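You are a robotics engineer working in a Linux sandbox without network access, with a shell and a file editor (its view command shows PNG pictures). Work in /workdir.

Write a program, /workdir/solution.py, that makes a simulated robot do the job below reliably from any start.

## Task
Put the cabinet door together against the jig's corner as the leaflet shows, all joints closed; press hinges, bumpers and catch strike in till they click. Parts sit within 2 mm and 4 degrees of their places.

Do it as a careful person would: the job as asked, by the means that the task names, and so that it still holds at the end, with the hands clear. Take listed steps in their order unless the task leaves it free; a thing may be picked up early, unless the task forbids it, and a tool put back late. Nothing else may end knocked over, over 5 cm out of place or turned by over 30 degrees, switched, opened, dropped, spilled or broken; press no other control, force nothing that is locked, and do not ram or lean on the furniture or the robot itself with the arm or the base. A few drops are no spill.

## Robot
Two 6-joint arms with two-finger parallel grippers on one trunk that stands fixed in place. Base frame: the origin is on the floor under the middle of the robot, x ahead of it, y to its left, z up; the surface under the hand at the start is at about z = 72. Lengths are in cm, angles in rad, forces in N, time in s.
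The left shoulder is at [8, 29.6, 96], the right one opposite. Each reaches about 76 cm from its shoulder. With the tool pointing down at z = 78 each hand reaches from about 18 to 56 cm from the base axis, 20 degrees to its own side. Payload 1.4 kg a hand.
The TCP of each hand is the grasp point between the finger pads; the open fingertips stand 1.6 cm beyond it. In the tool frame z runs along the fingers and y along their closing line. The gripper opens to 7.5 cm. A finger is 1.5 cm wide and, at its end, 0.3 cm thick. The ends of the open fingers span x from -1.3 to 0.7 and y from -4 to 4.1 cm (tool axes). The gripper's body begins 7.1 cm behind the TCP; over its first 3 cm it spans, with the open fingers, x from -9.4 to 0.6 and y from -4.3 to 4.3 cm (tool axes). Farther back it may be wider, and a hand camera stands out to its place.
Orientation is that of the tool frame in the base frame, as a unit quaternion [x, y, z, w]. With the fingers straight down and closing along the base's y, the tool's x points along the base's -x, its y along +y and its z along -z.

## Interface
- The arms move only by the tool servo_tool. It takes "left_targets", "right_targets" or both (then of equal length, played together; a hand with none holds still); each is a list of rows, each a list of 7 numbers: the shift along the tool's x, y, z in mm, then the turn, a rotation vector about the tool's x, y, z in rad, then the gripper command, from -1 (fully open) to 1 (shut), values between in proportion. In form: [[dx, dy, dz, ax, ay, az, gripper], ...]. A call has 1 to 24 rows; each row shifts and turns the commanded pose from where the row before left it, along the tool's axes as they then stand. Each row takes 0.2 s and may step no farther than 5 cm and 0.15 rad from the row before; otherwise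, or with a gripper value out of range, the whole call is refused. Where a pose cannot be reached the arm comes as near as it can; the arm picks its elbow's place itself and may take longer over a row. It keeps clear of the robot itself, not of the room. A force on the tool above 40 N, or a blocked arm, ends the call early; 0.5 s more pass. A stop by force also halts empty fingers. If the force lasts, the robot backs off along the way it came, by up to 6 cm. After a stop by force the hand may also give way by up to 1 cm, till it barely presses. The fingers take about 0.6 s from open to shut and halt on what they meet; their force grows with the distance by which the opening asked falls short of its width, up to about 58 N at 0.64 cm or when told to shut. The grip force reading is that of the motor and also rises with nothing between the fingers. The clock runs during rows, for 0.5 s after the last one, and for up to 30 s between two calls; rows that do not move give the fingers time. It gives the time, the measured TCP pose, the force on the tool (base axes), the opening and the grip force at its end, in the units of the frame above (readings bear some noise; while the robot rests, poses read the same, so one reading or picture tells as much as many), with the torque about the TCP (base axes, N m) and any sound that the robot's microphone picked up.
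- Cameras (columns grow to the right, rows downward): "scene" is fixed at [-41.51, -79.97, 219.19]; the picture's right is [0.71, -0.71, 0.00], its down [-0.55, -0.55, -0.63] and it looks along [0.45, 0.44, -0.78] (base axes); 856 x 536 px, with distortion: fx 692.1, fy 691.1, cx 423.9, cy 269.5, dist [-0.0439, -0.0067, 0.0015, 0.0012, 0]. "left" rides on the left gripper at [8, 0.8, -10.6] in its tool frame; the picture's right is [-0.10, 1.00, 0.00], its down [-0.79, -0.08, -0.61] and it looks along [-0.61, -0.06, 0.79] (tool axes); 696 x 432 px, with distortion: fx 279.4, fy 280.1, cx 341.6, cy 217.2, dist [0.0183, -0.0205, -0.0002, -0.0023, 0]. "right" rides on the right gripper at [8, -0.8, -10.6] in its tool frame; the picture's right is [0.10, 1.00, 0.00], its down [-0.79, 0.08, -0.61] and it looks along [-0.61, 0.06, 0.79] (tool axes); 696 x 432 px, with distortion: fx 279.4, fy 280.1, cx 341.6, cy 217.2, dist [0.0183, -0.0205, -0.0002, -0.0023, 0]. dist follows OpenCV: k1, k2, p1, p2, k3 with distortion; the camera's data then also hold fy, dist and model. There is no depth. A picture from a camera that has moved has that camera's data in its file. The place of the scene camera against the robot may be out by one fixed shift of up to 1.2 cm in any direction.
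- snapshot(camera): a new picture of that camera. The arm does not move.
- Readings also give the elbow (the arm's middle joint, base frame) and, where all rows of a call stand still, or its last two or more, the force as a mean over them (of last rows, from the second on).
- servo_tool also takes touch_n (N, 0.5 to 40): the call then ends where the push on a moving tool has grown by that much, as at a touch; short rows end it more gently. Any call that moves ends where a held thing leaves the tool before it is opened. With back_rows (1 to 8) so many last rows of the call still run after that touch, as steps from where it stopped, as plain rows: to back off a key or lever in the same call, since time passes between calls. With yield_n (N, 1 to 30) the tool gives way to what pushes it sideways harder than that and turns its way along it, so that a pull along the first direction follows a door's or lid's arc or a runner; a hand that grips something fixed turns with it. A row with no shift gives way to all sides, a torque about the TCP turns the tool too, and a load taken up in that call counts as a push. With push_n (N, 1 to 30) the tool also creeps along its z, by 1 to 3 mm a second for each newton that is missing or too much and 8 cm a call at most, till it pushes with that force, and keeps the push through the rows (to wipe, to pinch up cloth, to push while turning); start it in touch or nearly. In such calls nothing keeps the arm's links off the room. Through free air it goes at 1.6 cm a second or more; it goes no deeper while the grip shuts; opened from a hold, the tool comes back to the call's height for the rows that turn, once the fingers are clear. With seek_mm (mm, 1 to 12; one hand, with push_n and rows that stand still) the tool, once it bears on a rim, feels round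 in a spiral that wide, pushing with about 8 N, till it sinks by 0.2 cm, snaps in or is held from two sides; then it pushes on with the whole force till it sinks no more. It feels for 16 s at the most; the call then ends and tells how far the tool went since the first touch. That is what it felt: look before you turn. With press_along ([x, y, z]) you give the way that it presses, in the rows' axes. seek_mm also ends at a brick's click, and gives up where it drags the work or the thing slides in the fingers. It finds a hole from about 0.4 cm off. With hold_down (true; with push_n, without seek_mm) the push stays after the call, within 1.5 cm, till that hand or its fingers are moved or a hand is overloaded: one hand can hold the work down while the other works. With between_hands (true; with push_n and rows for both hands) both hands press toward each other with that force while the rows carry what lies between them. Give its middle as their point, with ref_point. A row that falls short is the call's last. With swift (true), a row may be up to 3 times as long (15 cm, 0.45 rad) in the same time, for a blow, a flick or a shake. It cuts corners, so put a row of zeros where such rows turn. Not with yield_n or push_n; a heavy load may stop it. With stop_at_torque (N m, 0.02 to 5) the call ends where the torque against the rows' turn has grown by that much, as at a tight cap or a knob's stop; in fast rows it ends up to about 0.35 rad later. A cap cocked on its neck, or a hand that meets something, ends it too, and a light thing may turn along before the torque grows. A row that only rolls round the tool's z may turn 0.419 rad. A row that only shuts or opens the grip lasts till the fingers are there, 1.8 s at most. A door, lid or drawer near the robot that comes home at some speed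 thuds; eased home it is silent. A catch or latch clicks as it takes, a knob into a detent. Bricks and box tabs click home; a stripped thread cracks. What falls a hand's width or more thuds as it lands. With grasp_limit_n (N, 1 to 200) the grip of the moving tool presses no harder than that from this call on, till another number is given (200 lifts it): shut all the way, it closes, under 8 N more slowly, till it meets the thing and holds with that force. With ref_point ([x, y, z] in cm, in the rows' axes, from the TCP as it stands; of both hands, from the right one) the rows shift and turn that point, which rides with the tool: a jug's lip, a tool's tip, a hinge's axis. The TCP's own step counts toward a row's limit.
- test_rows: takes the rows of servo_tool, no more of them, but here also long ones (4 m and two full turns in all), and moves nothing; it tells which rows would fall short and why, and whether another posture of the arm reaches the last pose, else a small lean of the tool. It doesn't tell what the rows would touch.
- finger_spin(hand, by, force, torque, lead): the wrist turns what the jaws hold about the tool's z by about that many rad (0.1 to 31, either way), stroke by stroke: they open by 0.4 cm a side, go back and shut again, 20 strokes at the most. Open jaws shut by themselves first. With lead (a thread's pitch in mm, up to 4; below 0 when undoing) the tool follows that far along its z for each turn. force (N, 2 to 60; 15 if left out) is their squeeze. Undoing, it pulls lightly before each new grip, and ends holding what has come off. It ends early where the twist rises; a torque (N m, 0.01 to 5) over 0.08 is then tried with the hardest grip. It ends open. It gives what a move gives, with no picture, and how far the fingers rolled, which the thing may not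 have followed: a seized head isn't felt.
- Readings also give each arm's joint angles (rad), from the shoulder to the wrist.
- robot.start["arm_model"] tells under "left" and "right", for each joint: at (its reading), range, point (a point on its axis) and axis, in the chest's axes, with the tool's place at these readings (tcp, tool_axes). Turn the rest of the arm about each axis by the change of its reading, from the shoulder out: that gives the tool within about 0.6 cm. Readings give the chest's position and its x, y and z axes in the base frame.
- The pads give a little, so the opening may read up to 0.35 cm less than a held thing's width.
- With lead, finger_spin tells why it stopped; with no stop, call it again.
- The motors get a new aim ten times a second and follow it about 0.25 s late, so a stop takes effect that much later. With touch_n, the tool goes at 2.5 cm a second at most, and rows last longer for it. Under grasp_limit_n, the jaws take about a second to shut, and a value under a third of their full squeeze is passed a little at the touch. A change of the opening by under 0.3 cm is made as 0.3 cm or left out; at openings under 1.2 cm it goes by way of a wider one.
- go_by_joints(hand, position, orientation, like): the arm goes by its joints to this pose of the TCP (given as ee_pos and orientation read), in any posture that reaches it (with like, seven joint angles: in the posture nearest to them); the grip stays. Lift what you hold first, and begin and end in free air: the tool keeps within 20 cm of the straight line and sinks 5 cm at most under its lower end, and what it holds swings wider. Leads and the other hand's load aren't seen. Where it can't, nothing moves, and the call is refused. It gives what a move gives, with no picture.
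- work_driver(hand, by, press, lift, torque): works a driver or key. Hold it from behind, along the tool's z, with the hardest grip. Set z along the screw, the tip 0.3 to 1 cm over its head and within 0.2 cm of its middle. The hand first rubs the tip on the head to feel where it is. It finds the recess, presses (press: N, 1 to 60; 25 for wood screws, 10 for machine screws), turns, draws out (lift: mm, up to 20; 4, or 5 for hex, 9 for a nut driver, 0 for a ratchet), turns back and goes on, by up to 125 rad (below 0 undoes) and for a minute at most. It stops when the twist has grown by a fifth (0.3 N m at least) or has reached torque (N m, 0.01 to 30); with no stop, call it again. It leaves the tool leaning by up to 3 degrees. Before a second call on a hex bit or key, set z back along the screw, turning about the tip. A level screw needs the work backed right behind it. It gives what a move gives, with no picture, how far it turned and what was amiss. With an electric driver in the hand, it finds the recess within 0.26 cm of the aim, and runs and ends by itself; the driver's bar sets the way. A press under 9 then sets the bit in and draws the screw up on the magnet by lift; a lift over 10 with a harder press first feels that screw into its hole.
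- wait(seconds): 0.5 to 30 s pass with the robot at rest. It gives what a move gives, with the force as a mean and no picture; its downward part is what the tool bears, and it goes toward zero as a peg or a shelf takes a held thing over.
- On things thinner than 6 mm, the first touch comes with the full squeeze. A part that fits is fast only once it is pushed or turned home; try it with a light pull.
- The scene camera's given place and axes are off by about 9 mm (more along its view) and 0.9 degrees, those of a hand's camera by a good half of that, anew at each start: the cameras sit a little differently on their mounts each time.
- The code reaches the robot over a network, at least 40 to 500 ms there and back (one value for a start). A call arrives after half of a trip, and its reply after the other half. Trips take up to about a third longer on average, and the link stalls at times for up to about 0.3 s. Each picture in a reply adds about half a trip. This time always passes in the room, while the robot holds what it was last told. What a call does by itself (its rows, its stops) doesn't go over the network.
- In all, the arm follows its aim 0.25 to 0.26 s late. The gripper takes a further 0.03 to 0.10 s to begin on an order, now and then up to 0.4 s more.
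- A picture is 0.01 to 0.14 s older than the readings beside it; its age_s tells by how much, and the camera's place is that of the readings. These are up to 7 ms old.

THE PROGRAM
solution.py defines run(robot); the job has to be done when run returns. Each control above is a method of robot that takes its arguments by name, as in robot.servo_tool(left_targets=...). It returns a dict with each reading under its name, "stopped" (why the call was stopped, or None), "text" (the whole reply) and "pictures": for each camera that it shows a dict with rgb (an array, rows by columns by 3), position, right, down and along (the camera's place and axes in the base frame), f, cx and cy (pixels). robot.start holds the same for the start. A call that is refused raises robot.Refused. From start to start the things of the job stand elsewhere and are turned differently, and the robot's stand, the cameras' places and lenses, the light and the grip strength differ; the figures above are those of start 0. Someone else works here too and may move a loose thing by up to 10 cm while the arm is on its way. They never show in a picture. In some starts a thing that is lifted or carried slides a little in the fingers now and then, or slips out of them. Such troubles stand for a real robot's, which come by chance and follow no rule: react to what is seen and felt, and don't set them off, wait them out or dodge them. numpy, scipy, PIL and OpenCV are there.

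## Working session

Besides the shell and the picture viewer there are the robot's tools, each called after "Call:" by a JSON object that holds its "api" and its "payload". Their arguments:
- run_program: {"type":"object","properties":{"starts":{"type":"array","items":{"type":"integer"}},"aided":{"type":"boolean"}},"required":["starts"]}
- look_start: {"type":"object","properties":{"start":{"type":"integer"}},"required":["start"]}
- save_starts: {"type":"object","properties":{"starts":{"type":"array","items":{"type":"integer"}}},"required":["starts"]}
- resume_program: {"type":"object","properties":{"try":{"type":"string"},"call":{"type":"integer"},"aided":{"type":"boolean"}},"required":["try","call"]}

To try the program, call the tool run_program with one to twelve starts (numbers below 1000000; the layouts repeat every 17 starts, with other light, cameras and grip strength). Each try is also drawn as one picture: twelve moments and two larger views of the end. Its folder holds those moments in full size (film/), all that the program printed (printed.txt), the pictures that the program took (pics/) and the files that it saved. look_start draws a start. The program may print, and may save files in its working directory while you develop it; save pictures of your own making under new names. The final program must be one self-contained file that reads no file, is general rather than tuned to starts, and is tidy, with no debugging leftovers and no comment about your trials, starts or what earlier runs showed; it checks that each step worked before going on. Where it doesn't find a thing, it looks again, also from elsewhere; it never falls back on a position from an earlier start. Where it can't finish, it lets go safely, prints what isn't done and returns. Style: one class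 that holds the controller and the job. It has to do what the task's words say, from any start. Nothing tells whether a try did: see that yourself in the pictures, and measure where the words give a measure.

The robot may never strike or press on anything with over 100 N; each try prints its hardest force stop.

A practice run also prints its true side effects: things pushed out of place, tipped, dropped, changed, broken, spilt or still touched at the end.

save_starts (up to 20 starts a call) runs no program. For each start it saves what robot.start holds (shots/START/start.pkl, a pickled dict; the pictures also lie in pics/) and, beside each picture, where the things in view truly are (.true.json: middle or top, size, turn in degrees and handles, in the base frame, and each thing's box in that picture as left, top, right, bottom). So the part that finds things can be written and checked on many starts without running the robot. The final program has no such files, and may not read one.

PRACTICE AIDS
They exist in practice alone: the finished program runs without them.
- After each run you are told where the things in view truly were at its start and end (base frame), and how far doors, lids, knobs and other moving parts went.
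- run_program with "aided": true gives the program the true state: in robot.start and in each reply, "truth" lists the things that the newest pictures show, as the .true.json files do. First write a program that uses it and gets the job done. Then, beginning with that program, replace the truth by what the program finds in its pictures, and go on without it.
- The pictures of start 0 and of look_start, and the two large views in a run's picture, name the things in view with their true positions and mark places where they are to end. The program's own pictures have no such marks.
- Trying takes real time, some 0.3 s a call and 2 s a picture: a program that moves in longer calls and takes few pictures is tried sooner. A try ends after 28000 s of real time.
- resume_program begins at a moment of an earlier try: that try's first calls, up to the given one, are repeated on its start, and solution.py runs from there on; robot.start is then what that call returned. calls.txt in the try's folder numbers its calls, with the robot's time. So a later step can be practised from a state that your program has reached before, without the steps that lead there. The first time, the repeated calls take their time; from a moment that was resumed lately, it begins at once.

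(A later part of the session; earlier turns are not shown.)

```bash
cd /workdir/dev/src; cat 30_find* 
```

```text
# ---------------------------------------------------------------- finding parts

CELL, MAP_LOW, MAP_HIGH = 0.125, np.array([-40, -90]), np.array([30, 50])


def under(relief, points):
    """What a map of the bench holds under these points."""
    cells = np.clip(np.round((points[..., :2] - MAP_LOW) / CELL).astype(int), 0, np.array(relief.shape[:2]) - 1)
    return relief[cells[..., 0], cells[..., 1]]


def overhead(views, colour, points):
    """The likeness to a material at these points, as a mean over the views; the nearer ones count more."""
    total, weights = np.zeros((2, *points.shape[:-1]), np.float32)
    for view in views:
        spots, seen = project(view, points)
        weight = 1 / ((points[seen] - np.float32(view.pose[:3, 3])) ** 2).sum(1)
        total[seen] += weight * likeness(sample(view.tones, spots[seen]), colour)
        weights[seen] += weight
    return total / (weights + 1e-5)


def footprint(image, low, cell, pieces, value=1):
    """Fills in the plan of convex pieces on a map that begins at low."""
    for piece in pieces:
        outline = cv2.convexHull(np.round((piece[:, 1::-1] - low[::-1]) / cell * 16).astype(np.int32))
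        cv2.fillConvexPoly(image, outline, value, shift=4)
    return image


def placed(kind, frame):
    return [apply(frame, piece) for piece in kind.pieces]


def standing_out(likely, plan):
    """For each place of the plan on the map, how much likelier its inside is than a band round it."""
    band = cv2.dilate(plan, np.ones((3, 3)), iterations=4) - plan
    return cv2.matchTemplate(likely, plan / plan.sum() - band / band.sum(), cv2.TM_CCORR)


def lying(kind, count):
    """The ways that a part can lie with its middle over the origin, at so many headings."""
    frames = []
    for rest in kind.rests:
        upright_and_round = len(kind.turns) > 2 and abs(rest[2, 2]) > 0.9
        centred = pose(-apply(rest, [kind.middle])[0] * (X + Y)) @ rest
        frames += list(turned(Z, np.linspace(0, 360, 1 if upright_and_round else count, False)) @ centred)
    return np.array(frames)


def proposals(kind, views, low, high, ground, count):
    """Rough poses on the ground, the best first, at which the kind's plan stands out from its surroundings."""
    radius = length(kind.points - kind.middle).max()
    cell = np.clip(radius / 25, 0.15, 0.3)
    size = int(radius / cell) + 8
    points = plane(low - size * cell, high + size * cell, cell, 0)
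    points[..., 2] = under(ground, points)
    height = 2 * kind.half[2] if kind.rims is not None else min(np.ptp(kind.points[:, 0]) / 2, 1.3)
    likely = overhead(views, kind.colour, points + np.float32(height * Z))
    likely[points[..., 2] > 3.5] = 0
    points = points[size:-size, size:-size]
    frames = lying(kind, int(8 * radius) + 4)
    best, which = np.full(points.shape[:2], -1.0), np.zeros(points.shape[:2], int)
    for index, frame in enumerate(frames):
        pieces = placed(kind, frame)[:1 if kind.rims is not None else None]
        plan = footprint(np.zeros((2 * size + 1,) * 2, np.float32), np.full(2, -size * cell), cell, pieces)
        score = standing_out(likely, plan)
        which[score > best] = index
        best = np.maximum(best, score)
    found = []
    for _ in range(count):
        at = np.unravel_index(best.argmax(), best.shape)
        found.append(pose(points[at]) @ frames[which[at]])
        best[length(points - points[at]) < max(2, np.ptp(kind.points[:, :2], axis=0).min())] = -1
    return found


def best_views(views, kind, frame, count=4):
    """The views that show the most of a part, and the largest."""
    def worth(view):
        return project(view, apply(frame, kind.points))[1].mean() ** 2 / length(view.pose[:3, 3] - frame[:3, 3])

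    return sorted(views, key=worth, reverse=True)[:count]


def in_front(piece):
    """The part of a convex piece, given in a camera's frame, that lies before the camera."""
    near, far = piece[piece[:, 2] <= 2, None], piece[piece[:, 2] > 2]
    return np.concatenate([far, *near + (far - near) * (2 - near[..., 2:]) / (far - near)[..., 2:]])


def masked(view, pieces):
    """The view with these convex pieces left out of what it shows clearly."""
    back = inv(view.pose)
    local = [in_front(piece) for piece in (apply(back, piece) for piece in pieces) if piece[:, 2].max() > 2]
    return SimpleNamespace(**{**vars(view), "clear": paint(view.clear.copy(), view, local, 0, margin=2)})


def zoomed(view, spot, cell, size):
    """The part of a view round a spot, so many pixels either way, at about so many cm a pixel."""
    scale = length(view.pose[:3, 3] - spot) / view.lens[0, 0] / cell
    corner = size - scale * pixels(view, apply(inv(view.pose), [spot]))[0]
    warp = np.array([[scale, 0, corner[0]], [0, scale, corner[1]], [0, 0, 1]])
    tones, clear = (cv2.warpAffine(image, warp[:2], (2 * size + 1,) * 2) for image in (view.tones, view.clear))
    return SimpleNamespace(pose=view.pose, lens=warp @ view.lens, distortion=view.distortion, tones=tones, clear=clear)


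def overlaps(kind, frames, shifts, views):
    """For each pose and each shift of it, from 0 to 1: how nearly the outline covers a patch of its material and no more."""
    spot = apply(frames[0], [kind.middle])[0]
    cell = max(0.09, length(kind.points - kind.middle).max() / 22)
    size, spare = 40, int(1.5 * length(shifts).max() / cell) + 2
    total, weights = np.zeros((2, len(frames), len(shifts)))
    for view in views:
        patch = zoomed(view, spot, cell, size + spare)
        clear = patch.clear.astype(np.float32)
        likely = likeness(patch.tones, kind.colour) * clear
        at = pixels(patch, apply(inv(view.pose), spot + shifts)) - size
        for i, frame in enumerate(frames):
            inside = paint(np.zeros_like(clear), patch, placed(kind, inv(view.pose) @ frame), 1)[spare:-spare, spare:-spare]
            band = cv2.dilate(inside, np.ones((3, 3)), iterations=5) - inside
            hit, stray, seen = (cv2.matchTemplate(image, part, cv2.TM_CCORR) / (inside.sum() + 1)
                                for image, part in ((likely, inside), (likely, band), (clear, inside)))
            ratio = hit / (stray + 0.8 * seen + 0.2)
            total[i] += sample(seen * (ratio + cv2.dilate(ratio, np.ones((3, 3)))) / 2, at)
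            weights[i] += sample(seen, at)
    return np.maximum(total, 0) / np.maximum(weights, 0.5)


def likely_poses(kind, views, guess, reach):
    """The few poses near a guess in which a piece of hardware best matches the pictures, however it lies."""
    middle = apply(guess, [kind.middle])[0]
    spot = np.r_[middle[:2], apply(guess, kind.points)[:, 2].min()]
    frames, steps = pose(spot) @ lying(kind, 30 if kind is HINGE else 16), np.linspace(-reach, reach, 25)
    shifts = grid(steps, steps, [0])
    scores = overlaps(kind, frames, shifts, best_views(views, kind, guess, 3))
    return [pose(shifts[scores[i].argmax()]) @ frames[i] for i in np.argsort(-scores.max(1))[:4]]


def marks_seen(kind, frame, views):
    """From 0 to 1, how much darker the board's holes and groove look than the wood beside them."""
    spots, steps, normals = np.moveaxis(kind.marks, 1, 0)
    darker = [0.15]
    for view in views:
        facing = (unit(apply(inv(frame), [view.pose[:3, 3]]) - spots) * normals).sum(1) > 0.35
        pixel, seen = project(view, apply(frame, [spots, spots + steps, spots - steps]))
        dark, *beside = sample(view.tones, pixel)[..., 0] + 1.0
        darker += list((1 - dark / np.mean(beside, 0))[facing & seen.all(0)])
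    return np.mean(np.clip(darker, 0, 0.4)) / 0.4


def find_jig(views):
    """The jig's pose in the frame of the views, by its dark plate."""
    best, middle = (-1, None), pose([13.25, 15.25, 0])
    for level in (71.8, 72.6, 73.4):
        points = plane([5, -45], [80, 60], 0.3, level)
        likely = np.pad(overhead(views, PLATE, points), 80)
        for frame in turned(Z, np.arange(-30, 31, 2)) @ middle:
            plan, low = np.zeros((161, 161), np.float32), np.full(2, -24)
            footprint(plan, low, 0.3, [apply(frame, box((-26.5, 0), (-30.5, 0), (0, 0)))])
            score = standing_out(likely, footprint(plan, low, 0.3, apply(frame, STRIPS), 0))
            if score.max() > best[0]:
                best = score.max(), pose(points.reshape(-1, 3)[score.argmax()]) @ frame
    return best_fit(JIG, pose(grid(*[[-0.4, 0.4]] * 3)) @ best[1], views, loose(1, 0.6, 0, 2), 0.8)


def find_wall(views):
    """The x at which the bench ends."""
    points = plane([5, -62], [40, 30], 0.25, BENCH)
    return points[(np.percentile(overhead(views, TABLE, points), 85, axis=1) > 0.5).sum(), 0, 0]


def wall_pieces(wall):
    return [grid([wall], [y, y + 10], [BENCH, 10, 30]) for y in range(-120, 70, 10)]


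def clutter(views, things, wall):
    """A height map of whatever dark or metal stands on the bench: what no two pictures see past."""
    points = plane(MAP_LOW, MAP_HIGH, 2 * CELL, BENCH)
    inside = (points[..., 0] > -28) & (points[..., 0] < wall - 0.8) & (points[..., 1] < 30)
    white = [piece for thing in things if thing.kind.colour == WHITE for piece in placed(thing.kind, thing.pose)]
    verdicts = []
    for view in views:
        solid = np.maximum(likeness(view.tones, METAL), likeness(view.tones, RUBBER)) > 0.4
        verdicts.append(np.where(solid, masked(view, white + wall_pieces(wall)).clear, 2 * view.clear))
    heights = np.full(inside.shape, BENCH, np.float32)
    for level in np.arange(0.2, 12, 0.5):
        column = np.float32(points[inside] * [1, 1, 0] + level * Z)
        votes = np.array([sample(verdict, project(view, column)[0], cv2.INTER_NEAREST) * project(view, column)[1]
                          for view, verdict in zip(views, verdicts)])
        solid, free = (votes == 1).sum(0), (votes == 2).sum(0)
        inside[inside] = (solid >= 2) & (free < np.maximum(2, solid / 3))
        heights[inside] = level + 0.5
    # Low specks, and blobs that lie mostly on known things, are screws, glare or those things themselves.
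    known = footprint(np.zeros(inside.shape, np.uint8), MAP_LOW, 2 * CELL,
                      [piece for thing in things for piece in placed(thing.kind, thing.pose)])
    blobs, count = ndimage.label(ndimage.binary_dilation(heights > BENCH, iterations=2))
    labels = np.arange(count + 1)
    false = (ndimage.mean(cv2.dilate(known, np.ones((13, 13))), blobs, labels) > 0.5) | (ndimage.maximum(heights, blobs, labels) < 2)
    heights[false[blobs] | ndimage.binary_dilation(known, iterations=3)] = BENCH
    # What is tall near the wall leans on it, as the leaflets do.
    heights[np.logical_or.accumulate((heights > 12) & (points[..., 0] > wall - 17))] = 30
    heights[points[..., 0] > wall] = 60
    return heights.repeat(2, 0).repeat(2, 1)


def freedom_of(kind):
    """How a part's pose may differ from the way that it was taken to lie."""
    if kind.rims is None:
        return loose(0.6, 0.3, 5, 10) if kind is HINGE else loose(0.5, 0.1, 0, 15)
    return loose(0.6, 0.4, 8, 3) if kind is PLANK else loose(0.6, 0, 0, 4)


def viewing_distance(kind):
    return 18 + length(kind.points).max() / 2


def fitted(kind, guess, views, plain, freedom, reach):
    """The pose fitted from a guess, its score (about 1 for the real thing, below 0.5 for none) and the share of its edges seen.

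    The plain views are the same ones without what looks like the part's material but is something else.
    """
    count = 3 if kind.rims is None else 6
    frame, share = fit_edges(kind, guess, best_views(views, kind, guess, count), freedom, reach)
    if kind.rims is not None:
        return frame, share, share
    cover = overlaps(kind, [frame], np.zeros((1, 3)), best_views(plain, kind, guess, count)).item()
    return frame, 1.45 * share ** 0.3 * cover ** 1.5, share


def judged(kind, guess, views, plain):
    """As fitted, but it also counts whether a board's marks are there and whether hardware lies as it mostly does."""
    frame, score, _ = fitted(kind, guess, views, plain, freedom_of(kind), 0.5 if kind.rims is None else 0.8)
    if kind.rims is not None and len(kind.marks):
        score *= 0.55 + 0.55 * marks_seen(kind, frame, best_views(views, kind, frame, 6))
    elif kind in (BUMPER, STRIKE) and abs(frame[2, 2] - kind.rests[0, 2, 2]) > 0.5:
        score *= 0.86
    return frame, score


def exposed(thing, relief):
    """The thing's kind without those rims that lie against or under something else."""
    if thing.kind.rims is None:
        return thing.kind
    points = apply(thing.pose, thing.kind.rims[:, 0])
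    return SimpleNamespace(**{**vars(thing.kind), "rims": thing.kind.rims[points[:, 2] > under(relief, points)[:, 2] + 0.1]})
```

```bash
cd /workdir/dev/src; cat 40_plan* 50_class*
```

```text
# ---------------------------------------------------------------- room to move

RADII = np.array([0, 0.125, 0.25, 0.5, 1, 2], np.float32)
ATTITUDES = aimed(0, 0, 0, *grid(np.arange(-180, 180, 15), np.arange(-45, 61, 15), np.arange(-45, 46, 15)).T)


def raise_map(heights, thing):
    """Raises a height map to the thing's upper faces."""
    for piece, faces in zip(placed(thing.kind, thing.pose), thing.kind.faces):
        first, last = (np.clip((ends[:2] - MAP_LOW) / CELL + 1, 0, heights.shape).astype(int)
                       for ends in (piece.min(0) - CELL, piece.max(0)))
        patch = heights[first[0]:last[0], first[1]:last[1]]
        faces = faces @ inv(thing.pose)
        slopes = np.where(faces[:, 2] < 0, np.minimum(faces[:, 2], -1e-3), np.maximum(faces[:, 2], 1e-3))
        places = MAP_LOW + CELL * grid(*map(np.arange, first, last))
        levels = -(places @ faces[:, :2].T + faces[:, 3] - 0.02) / slopes
        top, bottom = levels[:, slopes > 0].min(1), levels[:, slopes < 0].max(1)
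        np.maximum(patch, np.where(top >= bottom, top - 0.02, BENCH).reshape(patch.shape), out=patch, casting="unsafe")


def grown(heights):
    """The height map with everything on it made wider by each of RADII."""
    discs = [cv2.getStructuringElement(cv2.MORPH_ELLIPSE, (2 * round(radius / CELL) + 1,) * 2) for radius in RADII]
    return np.stack([cv2.dilate(heights, disc) for disc in discs], -1)


def gaps(relief, points):
    """How far points are from what the map shows. Height counts double, as it is the better known."""
    return np.minimum(RADII, 2 * (points[..., 2:].astype(np.float32) - under(relief, points))).max(-1)


def gripper_points(opening):
    """Points on the gripper, its camera and its wrist, and how many times more room than the fingertips each wants."""
    levels = [1.6, 1.25, 0.9, 0.3, -0.4, -1, -1.6, -2.4, -3.5, -4.7, -6]
    sections = np.column_stack([np.interp(levels, FINGER[::-1, 0], column[::-1]) for column in FINGER.T])
    points = np.concatenate([
        *finger_points(opening, sections, np.linspace(0, 1, 4)),
        grid(np.linspace(-10.7, 0.6, 5), np.linspace(-4.3, 4.3, 5), [-7.1]), grid([-10.7, -5, 0.6], [-4.6, 0, 4.6], [-10.1]),
        grid([6.5, 10.2], [-2.6, 0, 2.6], [-13.5, -8.9]), grid([3.5, 11.6], [-2.6, 0, 2.6], [-11]),
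        lathe([(4.5, -14), (4.5, -19)], WRIST[0], sides=8)])
    return points, np.interp(points[:, 2], [-7, 0], [4, 1])


def room(arm, relief, tools, opening, load=None, least_slack=0.04):
    """The room round the gripper at these poses, by its tightest point; below zero if the arm cannot get there."""
    points, wants = gripper_points(opening)
    if load is not None:
        points, wants = np.concatenate([points, load]), np.r_[wants, np.full(len(load), 2)]
    flat, points = tools.reshape(-1, 4, 4).astype(np.float32), points.astype(np.float32)
    result, reached = np.full(len(flat), -1.0), np.flatnonzero(flat[:, 2, 2] < 0.5)
    reached = reached[(gaps(relief, apply(flat[reached], points[::23])) > -2).all(1)]
    joints = joints_for(arm, flat[reached])
    reached, joints = reached[slack(joints) > least_slack], joints[slack(joints) > least_slack]
    for first in range(0, len(reached), 500):
        batch = slice(first, first + 500)
        frames, spots = forward(arm.hand, joints[batch]), apply(flat[reached[batch]], points)
        body = off_body(apply(frames[:, -1], points[::2])).min(1)
        forearm = gaps(relief, (base_of(arm) @ frames[:, 3])[:, None, :3, 3] + 4 * np.r_[np.eye(3), -np.eye(3)]).min(1)
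        result[reached[batch]] = np.min([(gaps(relief, spots) / wants).min(1), body / 2, forearm / 4], 0)
    return np.maximum(result, -1).reshape(tools.shape[:-2])


def strain(arm, tools):
    """A cost for postures near the joints' limits, across the trunk or at full stretch."""
    joints = joints_for(arm, tools)
    stretch = np.interp(joints[..., 2], [0.3, 0.7, 0.9], [24, 1.5, 0])
    return 0.1 / np.maximum(slack(joints), 0.01) + 5 * np.maximum(joints[..., 0] - 0.8, 0) + stretch


def awkwardness(arm, relief, tools, opening, hover=2.5):
    """The cost of working at these poses, coming straight down to them; infinite where that cannot be done."""
    clear = room(arm, relief, tools, opening)
    costs, fine = np.full(clear.shape, np.inf), clear > 0.1
    reached = slack(joints_for(arm, pose(hover * Z) @ tools[fine])) > 0.03
    costs[fine] = np.where(reached, 0.5 / clear[fine] + strain(arm, tools[fine]), np.inf)
    return costs


def route(arm, relief, goal, load):
    """The lowest way through free air to the goal, as poses to go to in turn."""
    ends = np.array([arm.tool, goal])
    least_slack = min(0.04, slack(joints_for(arm, ends)).min() - 0.02)

    def shortfall(stops):
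        path = np.concatenate([between(arm, *pair, np.linspace(0, 1, 25)) for pair in zip(stops, stops[1:])])
        away = length(twist_between(ends[:, None], path) * np.repeat([1, 12], 3)).min(0)
        wanted = np.minimum(0.45, 0.2 * away - 0.3)
        return np.maximum(wanted - room(arm, relief, path, arm.opening, load, least_slack), 0).sum()

    to_shoulder = (base_of(arm) @ forward(arm.hand, arm.joints)[0] - ends)[:, :3, 3] * (X + Y)
    to_ease = to_shoulder - 36 * unit(to_shoulder)
    ways = [[arm.tool, goal]]
    for back, up in sorted(grid([0, 3, 7, 12, 20], [0, 2, 4, 7, 11, 16, 22]).tolist(), key=sum)[1:]:
        rises = np.maximum(ends[:, 2, 3].min() + up - ends[:, 2, 3], 0)
        ways.append([arm.tool, *pose(to_ease * back / 20 + np.outer(rises, Z)) @ ends, goal])
    return next((way for way in ways if shortfall(way) == 0), None) or min(ways, key=shortfall)


# ---------------------------------------------------------------- grasps

def lowest(tools, opening=0):
    """How far the fingers reach down from the TCP."""
    return (finger_points(opening).reshape(-1, 3) @ np.swapaxes(tools[..., :3, :3], -1, -2))[..., 2].min(-1)


def board_grasps(kind, pitches):
    """Tool poses in a board's frame with the fingers on its long sides, what each costs, and the width between them."""
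    depths, spans = ([0.7], [0, 1.5, 3, 8.4]) if kind is PLANK else ([0.62, 1.4], np.array([0, 0.15, 0.3]) * kind.half.max())
    flip, pitch, depth, shift = grid([0, 180], pitches, depths, np.unique([spans, np.negative(spans)])).T
    tools = aimed(0, 0, 0, flip, pitch)
    tools[:, 0, 3] = shift - apply(tools, [[-0.15, 0, 1.3]])[:, 0, 0]
    tools[:, 2, 3] = kind.half[2] - depth - lowest(tools)
    costs = np.abs(shift) / 3 + (pitch / 30) ** 2 / depth + 1 / depth
    return turned(Z, 0 if kind is RAIL else 90) @ tools, costs, 2 * kind.half[:2].min()


def arm_grasps(pitches):
    """The same for the sides of a hinge's arm."""
    flip, pitch, height, depth = grid([0, 180], pitches, [3.2, 4.4, 5.4], [0.6, 1.1]).T
    tools = pose(0.6 * X + np.outer(height, Z)) @ aimed(0, 0, 0, flip, pitch) @ pose(np.outer(depth - 1.6, Z) + 0.2 * X)
    return tools, np.abs(height - 4.2) / 2 + 1 / depth, 1.7


def under_pads(tools, points):
    """How far inside the fingers' outline these points lie, seen along the closing line."""
    x, _, z = np.moveaxis(apply(inv(tools), points), -1, 0)
    return np.min([1.6 - z, FINGER_FRONT - x, x - np.interp(z, FINGER[::-1, 0], FINGER[::-1, 1])], 0)


def end_on(middle, headings, depths, shifts):
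    """Tool poses that close along a part's axis. They come from these headings, to these depths past the axis."""
    heading, flip, depth, shift = grid(headings, [0, 180], depths, shifts).T
    return (pose(middle * Z) @ turned(Z, heading) @ turned(Y, -90) @ turned(Z, 90 + flip)
            @ pose(np.outer(depth - 1.6, Z) + np.outer(shift + 0.2, X)))


def cup_grasps(headings):
    """Grasps across the rim of a hinge's cup and the pin next to it, clear of the foot of the arm."""
    tools = end_on(-0.55, headings, np.arange(-0.9, 0.7, 0.25), np.arange(-2.25, 2.3, 0.25))
    rim_cover = under_pads(tools, lathe([(1.45, 0)], sides=48)).max(1)
    pin_cover = under_pads(tools, [[-0.95, -2.35, 0], [-0.95, 2.35, 0]]).max(1)
    foot = -under_pads(tools, grid([0.27, 0.6, 0.95], [-0.64, 0, 0.64], [0])).max(1)
    margin = np.minimum(foot, np.maximum(rim_cover, pin_cover + 0.15) + 0.5 * np.clip(np.minimum(rim_cover, pin_cover), -0.2, 0.3))
    return tools[margin > 0.35], 2 / margin[margin > 0.35], 1.25


def head_grasps(kind, pitches):
    """The same for the round head of a bumper or the strike; the more of its side the pads cover, the better."""
    radius, height = kind.pieces[0][16, ::2]
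    flip, pitch, depth, shift = grid([0, 180], pitches, [0.15, 0.3, 0.5], [-0.25, 0, 0.25]).T
    tools = pose(height / 2 * Z) @ aimed(0, 0, 0, flip, pitch) @ pose(np.outer(depth - 1.6, Z) + np.outer(shift + 0.16, X))
    cover = np.clip(0.5 + under_pads(tools, np.linspace(0, height, 9)[:, None] * Z) / 0.5, 0, 1).mean(1)
    return tools[cover > 0.55], 8 * (1 - cover[cover > 0.55]), 2 * radius


def grasps_of(kind, spacing):
    """All grasps for a kind of thing, at pitches so many degrees apart, with their costs and widths."""
    pitches = np.arange(-165, 166, spacing)
    if kind.rims is not None:
        families = [board_grasps(kind, pitches[np.abs(pitches - 5) < 52])]
    elif kind is HINGE:
        families = [arm_grasps(pitches), cup_grasps(pitches[np.abs(pitches) < 53])]
    else:
        families = [head_grasps(kind, pitches[np.abs(pitches) < 143])]
    if kind is BUMPER:
        families.append((end_on(0.1, [0], [0.2], [-0.25, 0, 0.25]), np.tile([6, 4, 6], 2), 2))
    return [np.concatenate(part) for part in zip(*((tools, costs, np.full(len(tools), width)) for tools, costs, width in families))]


def outline(kind):
    """Points all round a thing, close enough together to check its room by."""
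    if kind.rims is None:
        return kind.points[::3]
    counts = np.ceil(kind.half[:2] * 1.5).astype(int) + 1
    bottom = grid(*(np.linspace(-half, half, count) for half, count in zip(kind.half, counts)), [-kind.half[2]])
    return np.concatenate([kind.points, bottom[(np.abs(bottom[:, :2]) > kind.half[:2] - 0.01).any(1)]])


def levelled(thing):
    """The pose that a thing is taken by, and how much lower the fingers then go.

    A plank that leans is taken more nearly level than it lies, with the lower finger just on the bench.
    """
    if thing.kind is not PLANK or abs(thing.pose[2, 0]) < 0.1:
        return thing.pose, 0
    tilt = np.arcsin(thing.pose[2, 0])
    frame = thing.pose @ pose(turn=(tilt - np.clip(tilt, -0.15, 0.15)) * Y)
    rise = max(apply(thing.pose, PLANK.points)[:, 2].min(), BENCH) + 0.35 - apply(frame, PLANK.points)[:, 2].min()
    return pose(rise * Z) @ frame, 0.2
# ---------------------------------------------------------------- the job

# Where the left hand looks from at first (x, y, z, yaw, pitch, lean); the right one does the same 50 cm to the right.
SURVEY = np.array([[30, 50, 86, 15, -8, 0], [45, 50, 87, 0, 25, 0], [40, 44, 86, -50, 10, 0], [30, 36, 92, -10, -20, 25],
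                   [45, 28, 90, 0, 15, 0], [42, 20, 86, 40, 35, 0], [46, 12, 88, -15, 20, -20], [32, 12, 87, -65, -10, 0],
                   [28, 22, 88, 0, -22, 0], [36, 30, 88, 65, -5, 0], [40, 38, 86, -15, 42, -15]])
SWEEP = np.array([[-15, 20, 0], [8, 20, 0], [-13, -14, 0], [8, -38, 0], [10, -54, 0], [-2, -56, 0], [-15, -54, 0]])
RAY = unit(np.array([-8, 0, 11.6]))  # in the tool's axes, the line of sight to the fingertips
SIGHT = np.array([-0.33, 0, 0.944])  # in the tool's axes, the line of sight that passes just under the fingertips
BENCH_LOW, BENCH_HIGH = np.array([-28, -67]), np.array([20, 31])


class DoorJob:
    def __init__(self, robot):
        self.robot, self.clicks = robot, 0
        self.troubles = RuntimeError, ValueError, cv2.error, robot.Refused
        self.arms = self.left, self.right = [SimpleNamespace(
            hand=hand, state=np.r_[JOINT_ERRORS.ravel(), np.zeros(12)], mount=drawn_mount(hand), bench=None, joints=None,
            drift=np.zeros(6), lead=np.zeros(6), trim=np.zeros(6), force=np.zeros(3), point=FINGERTIP, asked=FULL_OPENING,
            held=None, grasp=None, origin=None, parked=False)
            for hand in HANDS]
        self.read(robot.start)
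        for arm in self.arms:
            arm.command = arm.reading
        self.things, self.anchors, self.wall = [], [], None
        self.clutter = np.full(np.round((MAP_HIGH - MAP_LOW) / CELL).astype(int), BENCH, np.float32)

    # ------------------------------------------------------------ controller

    def read(self, reply):
        """Takes in a reply. The joints' readings are coarser than the tool's, so they are worked out from that."""
        for arm in self.arms:
            hand = arm.hand
            reading = pose(reply[f"{hand}_ee_pos"], Rotation.from_quat(reply[f"{hand}_orientation"]).as_rotvec())
            by_joints = forward(hand, np.delete(reply[f"{hand}_joint angles"], 2))[-1]
            arm.reading = nudged(reading, twist_between(reading, by_joints) * np.repeat([0, 0.5], 3))
            joints = inverse(hand, arm.reading)
            if arm.joints is not None:
                arm.drift = np.clip(arm.drift + (joints - arm.joints) / 0.004, -1, 1)
            arm.joints, arm.terms = joints, error_terms(arm, joints, arm.force)
            arm.tool = true_frames(hand, arm.state, joints, arm.terms)[-1]
            arm.opening = reply[f"{hand}_opening"]
            if arm.held:
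                arm.held.pose = arm.tool @ inv(arm.grasp)
        self.reply = reply
        heard = reply.get("text", "").partition("heard:")[2].partition("\n")[0]
        self.clicks += "snap" in heard or "click" in heard

    def play(self, *moves, **options):
        """Plays paths of commanded poses, given as (arm, path); true if nothing stopped them."""
        rows = {}
        for arm, path in moves:
            steps = inv(np.concatenate([[arm.command], path[:-1]])) @ path
            grip = np.full(len(path), 1 - 2 * arm.asked / FULL_OPENING)
            rows[f"{arm.hand}_targets"] = np.column_stack([10 * steps[:, :3, 3], rotvec(steps), grip]).tolist()
        for first in range(0, len(path), 24):
            self.read(self.robot.servo_tool(**{key: part[first:first + 24] for key, part in rows.items()}, **options))
            stopped = (self.reply["stopped"] or any(words in self.reply["text"] for words in ("out of reach", "commanded pose"))
                       or any(arm.held and arm.opening < 0.5 for arm, _ in moves))
            if stopped:
                self.note("STOPPED", self.reply["stopped"])
                break
        for arm, path in moves:
            arm.command = path[-1]
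            if stopped:
                self.anchor(arm)
        return not stopped

    def anchor(self, arm):
        """Makes the commanded pose known again after a call that was cut short, by setting it to where the tool is."""
        arm.command, arm.lead, arm.force = arm.reading, np.zeros(6), np.zeros(3)
        try:
            self.read(self.robot.go_by_joints(
                hand=arm.hand, position=arm.reading[:3, 3].tolist(), like=list(self.reply[f"{arm.hand}_joint angles"]),
                orientation=Rotation.from_matrix(arm.reading[:3, :3]).as_quat().tolist()))
        except self.robot.Refused as error:
            self.note("anchor refused", error)
            arm.trim = np.zeros(6)

    def commands(self, arm, path, force):
        """What to command so that the tool truly follows a path and comes to exert a force: the joints are soft."""
        joints, forces = joints_for(arm, path), np.linspace(arm.force, force, len(path))
        joints -= (error_terms(arm, joints, forces)[:, 1:] * arm.state[6:18].reshape(2, 6)).sum(1)
        give = bearing(arm, forward(arm.hand, joints), forces) / STIFFNESS
        for step, target in zip(np.diff(joints, axis=0), joints[1:]):
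            arm.lead = np.clip(arm.lead + 3 * step, -FRICTION, FRICTION)
            target += arm.lead + arm.trim
        arm.force = np.array(force, float)
        return forward(arm.hand, np.clip(joints + give, *LIMITS + [[0.01], [-0.01]])[1:])[:, -1]

    def move(self, *ways, pace=4.0, force=(0, 0, 0), **options):
        """Moves each arm through its true poses, given as (arm, pose, ...), at so many cm a row; true unless stopped."""
        paths = [[arm.tool] for arm, *_ in ways]
        for leg in range(1, len(ways[0])):
            for count in itertools.count(1 + int(length((force - ways[0][0].force) * [1, 1, 0.25]))):
                parts = [between(way[0], path[-1], way[leg], eased(count)) for way, path in zip(ways, paths)]
                steps = np.concatenate([inv(part[:-1]) @ part[1:] for part in parts])
                swings = np.concatenate([np.diff(joints_for(way[0], part)[:, :4], axis=0) for way, part in zip(ways, parts)])
                turn = max(length(rotvec(steps)).max(), np.abs(swings).max())
                if length(steps[:, :3, 3]).max() <= pace and turn <= min(0.12, pace / 15) or count > 70:
                    break
            for path, part in zip(paths, parts):
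                path.extend(part[1:])
        moves = [(way[0], self.commands(way[0], np.array(path), force)) for way, path in zip(ways, paths)]
        moves = [(arm, np.concatenate([path, path[[-1, -1]]])) for arm, path in moves]
        for arm, _ in moves:
            arm.parked = False
        return self.play(*((arm, reachable_steps(arm.command, path)) for arm, path in moves), **options)

    def settle(self, arm, goal, tolerance=0.12):
        """Corrects a free arm till its tool is at the goal; returns how far off it stays."""
        for _ in range(6):
            error = twist_between(arm.tool, goal)
            if length(error * np.repeat([1, 4], 3)) < tolerance or length(error[:3]) > 1.5:
                break
            arm.trim = np.clip(arm.trim + 0.55 * (joints_for(arm, goal) - joints_for(arm, arm.tool)), -0.04, 0.04)
            self.move((arm, goal))
        return length(arm.tool[:3, 3] - goal[:3, 3])

    def set_fingers(self, opening, *arms, **options):
        for arm in arms:
            arm.asked = float(np.clip(opening, 0, FULL_OPENING))
        self.play(*((arm, np.array([arm.command] * 3)) for arm in arms), **options)

    def rest(self, arm):
        for _ in range(4):
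            before = arm.reading
            self.read(self.robot.wait(seconds=0.5))
            if length(before[:3, 3] - arm.reading[:3, 3]) < 0.1:
                break
            self.note("restless", length(before[:3, 3] - arm.reading[:3, 3]))

    def snapshot(self, arm):
        """A view from a hand's camera, once the arm has come to rest."""
        self.rest(arm)
        picture = self.robot.snapshot(camera=arm.hand)["pictures"][arm.hand]
        lens = np.array([[picture["f"], 0, picture["cx"] - 0.5], [0, picture["fy"], picture["cy"] - 0.5], [0, 0, 1]])
        view = SimpleNamespace(hand=arm.hand, rgb=picture["rgb"], lens=lens, distortion=np.array(picture["dist"], float),
                               joints=arm.joints, terms=arm.terms, opening=arm.opening, pose=arm.tool @ arm.mount)
        view.clear = clear_of_gripper(view, arm.mount)
        if arm.bench is not None:
            view.tones = toned(view.rgb, arm.bench)
        return view

    # ------------------------------------------------------------ calibration and survey

    def calibrate_cameras(self):
        """Finds how each camera sits on its hand, by the fingers' outline against the wall."""
        least = dict.fromkeys(HANDS, np.inf)
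        for height, pitch in ((104, 68), (110, 80), (101, 58)):
            self.move((self.left, aimed(40, 40, height, 0, pitch)), (self.right, aimed(40, -25, height, 0, pitch)))
            views = []
            for opening in (FULL_OPENING, 4):
                self.set_fingers(opening, *self.arms)
                views.append([self.snapshot(arm) for arm in self.arms])
            for arm, own in zip(self.arms, zip(*views)):
                twist, misfit = mount_from_fingers(arm.hand, own)
                self.note("fingers", arm.hand, round(misfit, 2))
                if misfit < least[arm.hand]:
                    least[arm.hand], arm.state[18:24], arm.mount = misfit, twist, nudged(drawn_mount(arm.hand), twist)
            if max(least.values()) < 0.6:
                break

    def calibrate_arms(self):
        """Finds each arm's errors and the jig, whose frame is the world from here on."""
        self.set_fingers(0, *self.arms)
        for shift in ([0, 0, 0], [1, -4, 3], [-2, 4, 5]):
            views = []
            for stand in pose(shift) @ np.array([aimed(*row) for row in SURVEY]):
                self.move((self.left, stand), (self.right, pose(-50 * Y) @ stand))
                views.append([self.snapshot(arm) for arm in self.arms])
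                if all(self.locate_jig(arm, list(own)) for arm, own in zip(self.arms, zip(*views))):
                    for arm in self.arms:
                        self.register(arm)
                    return
        raise RuntimeError("the jig isn't seen")

    def locate_jig(self, arm, views):
        """Works out an arm's errors from its views of the bench; true if they then show the jig."""
        arm.views = views
        arm.prior, arm.information = calibration(views, arm.state[18:24], 73)
        for view, camera in zip(views, modelled_cameras(views, arm.prior)[0]):
            view.pose = camera
        side = 25 * HANDS[arm.hand]
        arm.bench = bench_tone(views, plane([25, side - 30], [62, side + 30], 0.7, 72))
        for view in views:
            view.tones = toned(view.rgb, arm.bench)
        jig, share = find_jig(views)
        self.note("jig", arm.hand, round(share, 2), jig[:3, 3])
        arm.prior[24:30] = np.r_[inv(jig)[:3, 3], rotvec(inv(jig))]
        arm.information[24:30, 24:30] = np.diag(np.repeat([1, 0.015], 3) ** -2)
        return share > 0.5

    def register(self, arm, boards=()):
        """Improves an arm's calibration by the edges of the jig and of these boards in its first views."""
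        things = [(JIG, np.eye(4), np.zeros((0, 6)))] + [(thing.kind, thing.pose, freedom_of(thing.kind)) for thing in boards]
        state = registration(arm.views, arm.prior, arm.information, things)
        arm.state, arm.mount = state[:30], nudged(drawn_mount(arm.hand), state[18:24])
        self.read(self.reply)
```

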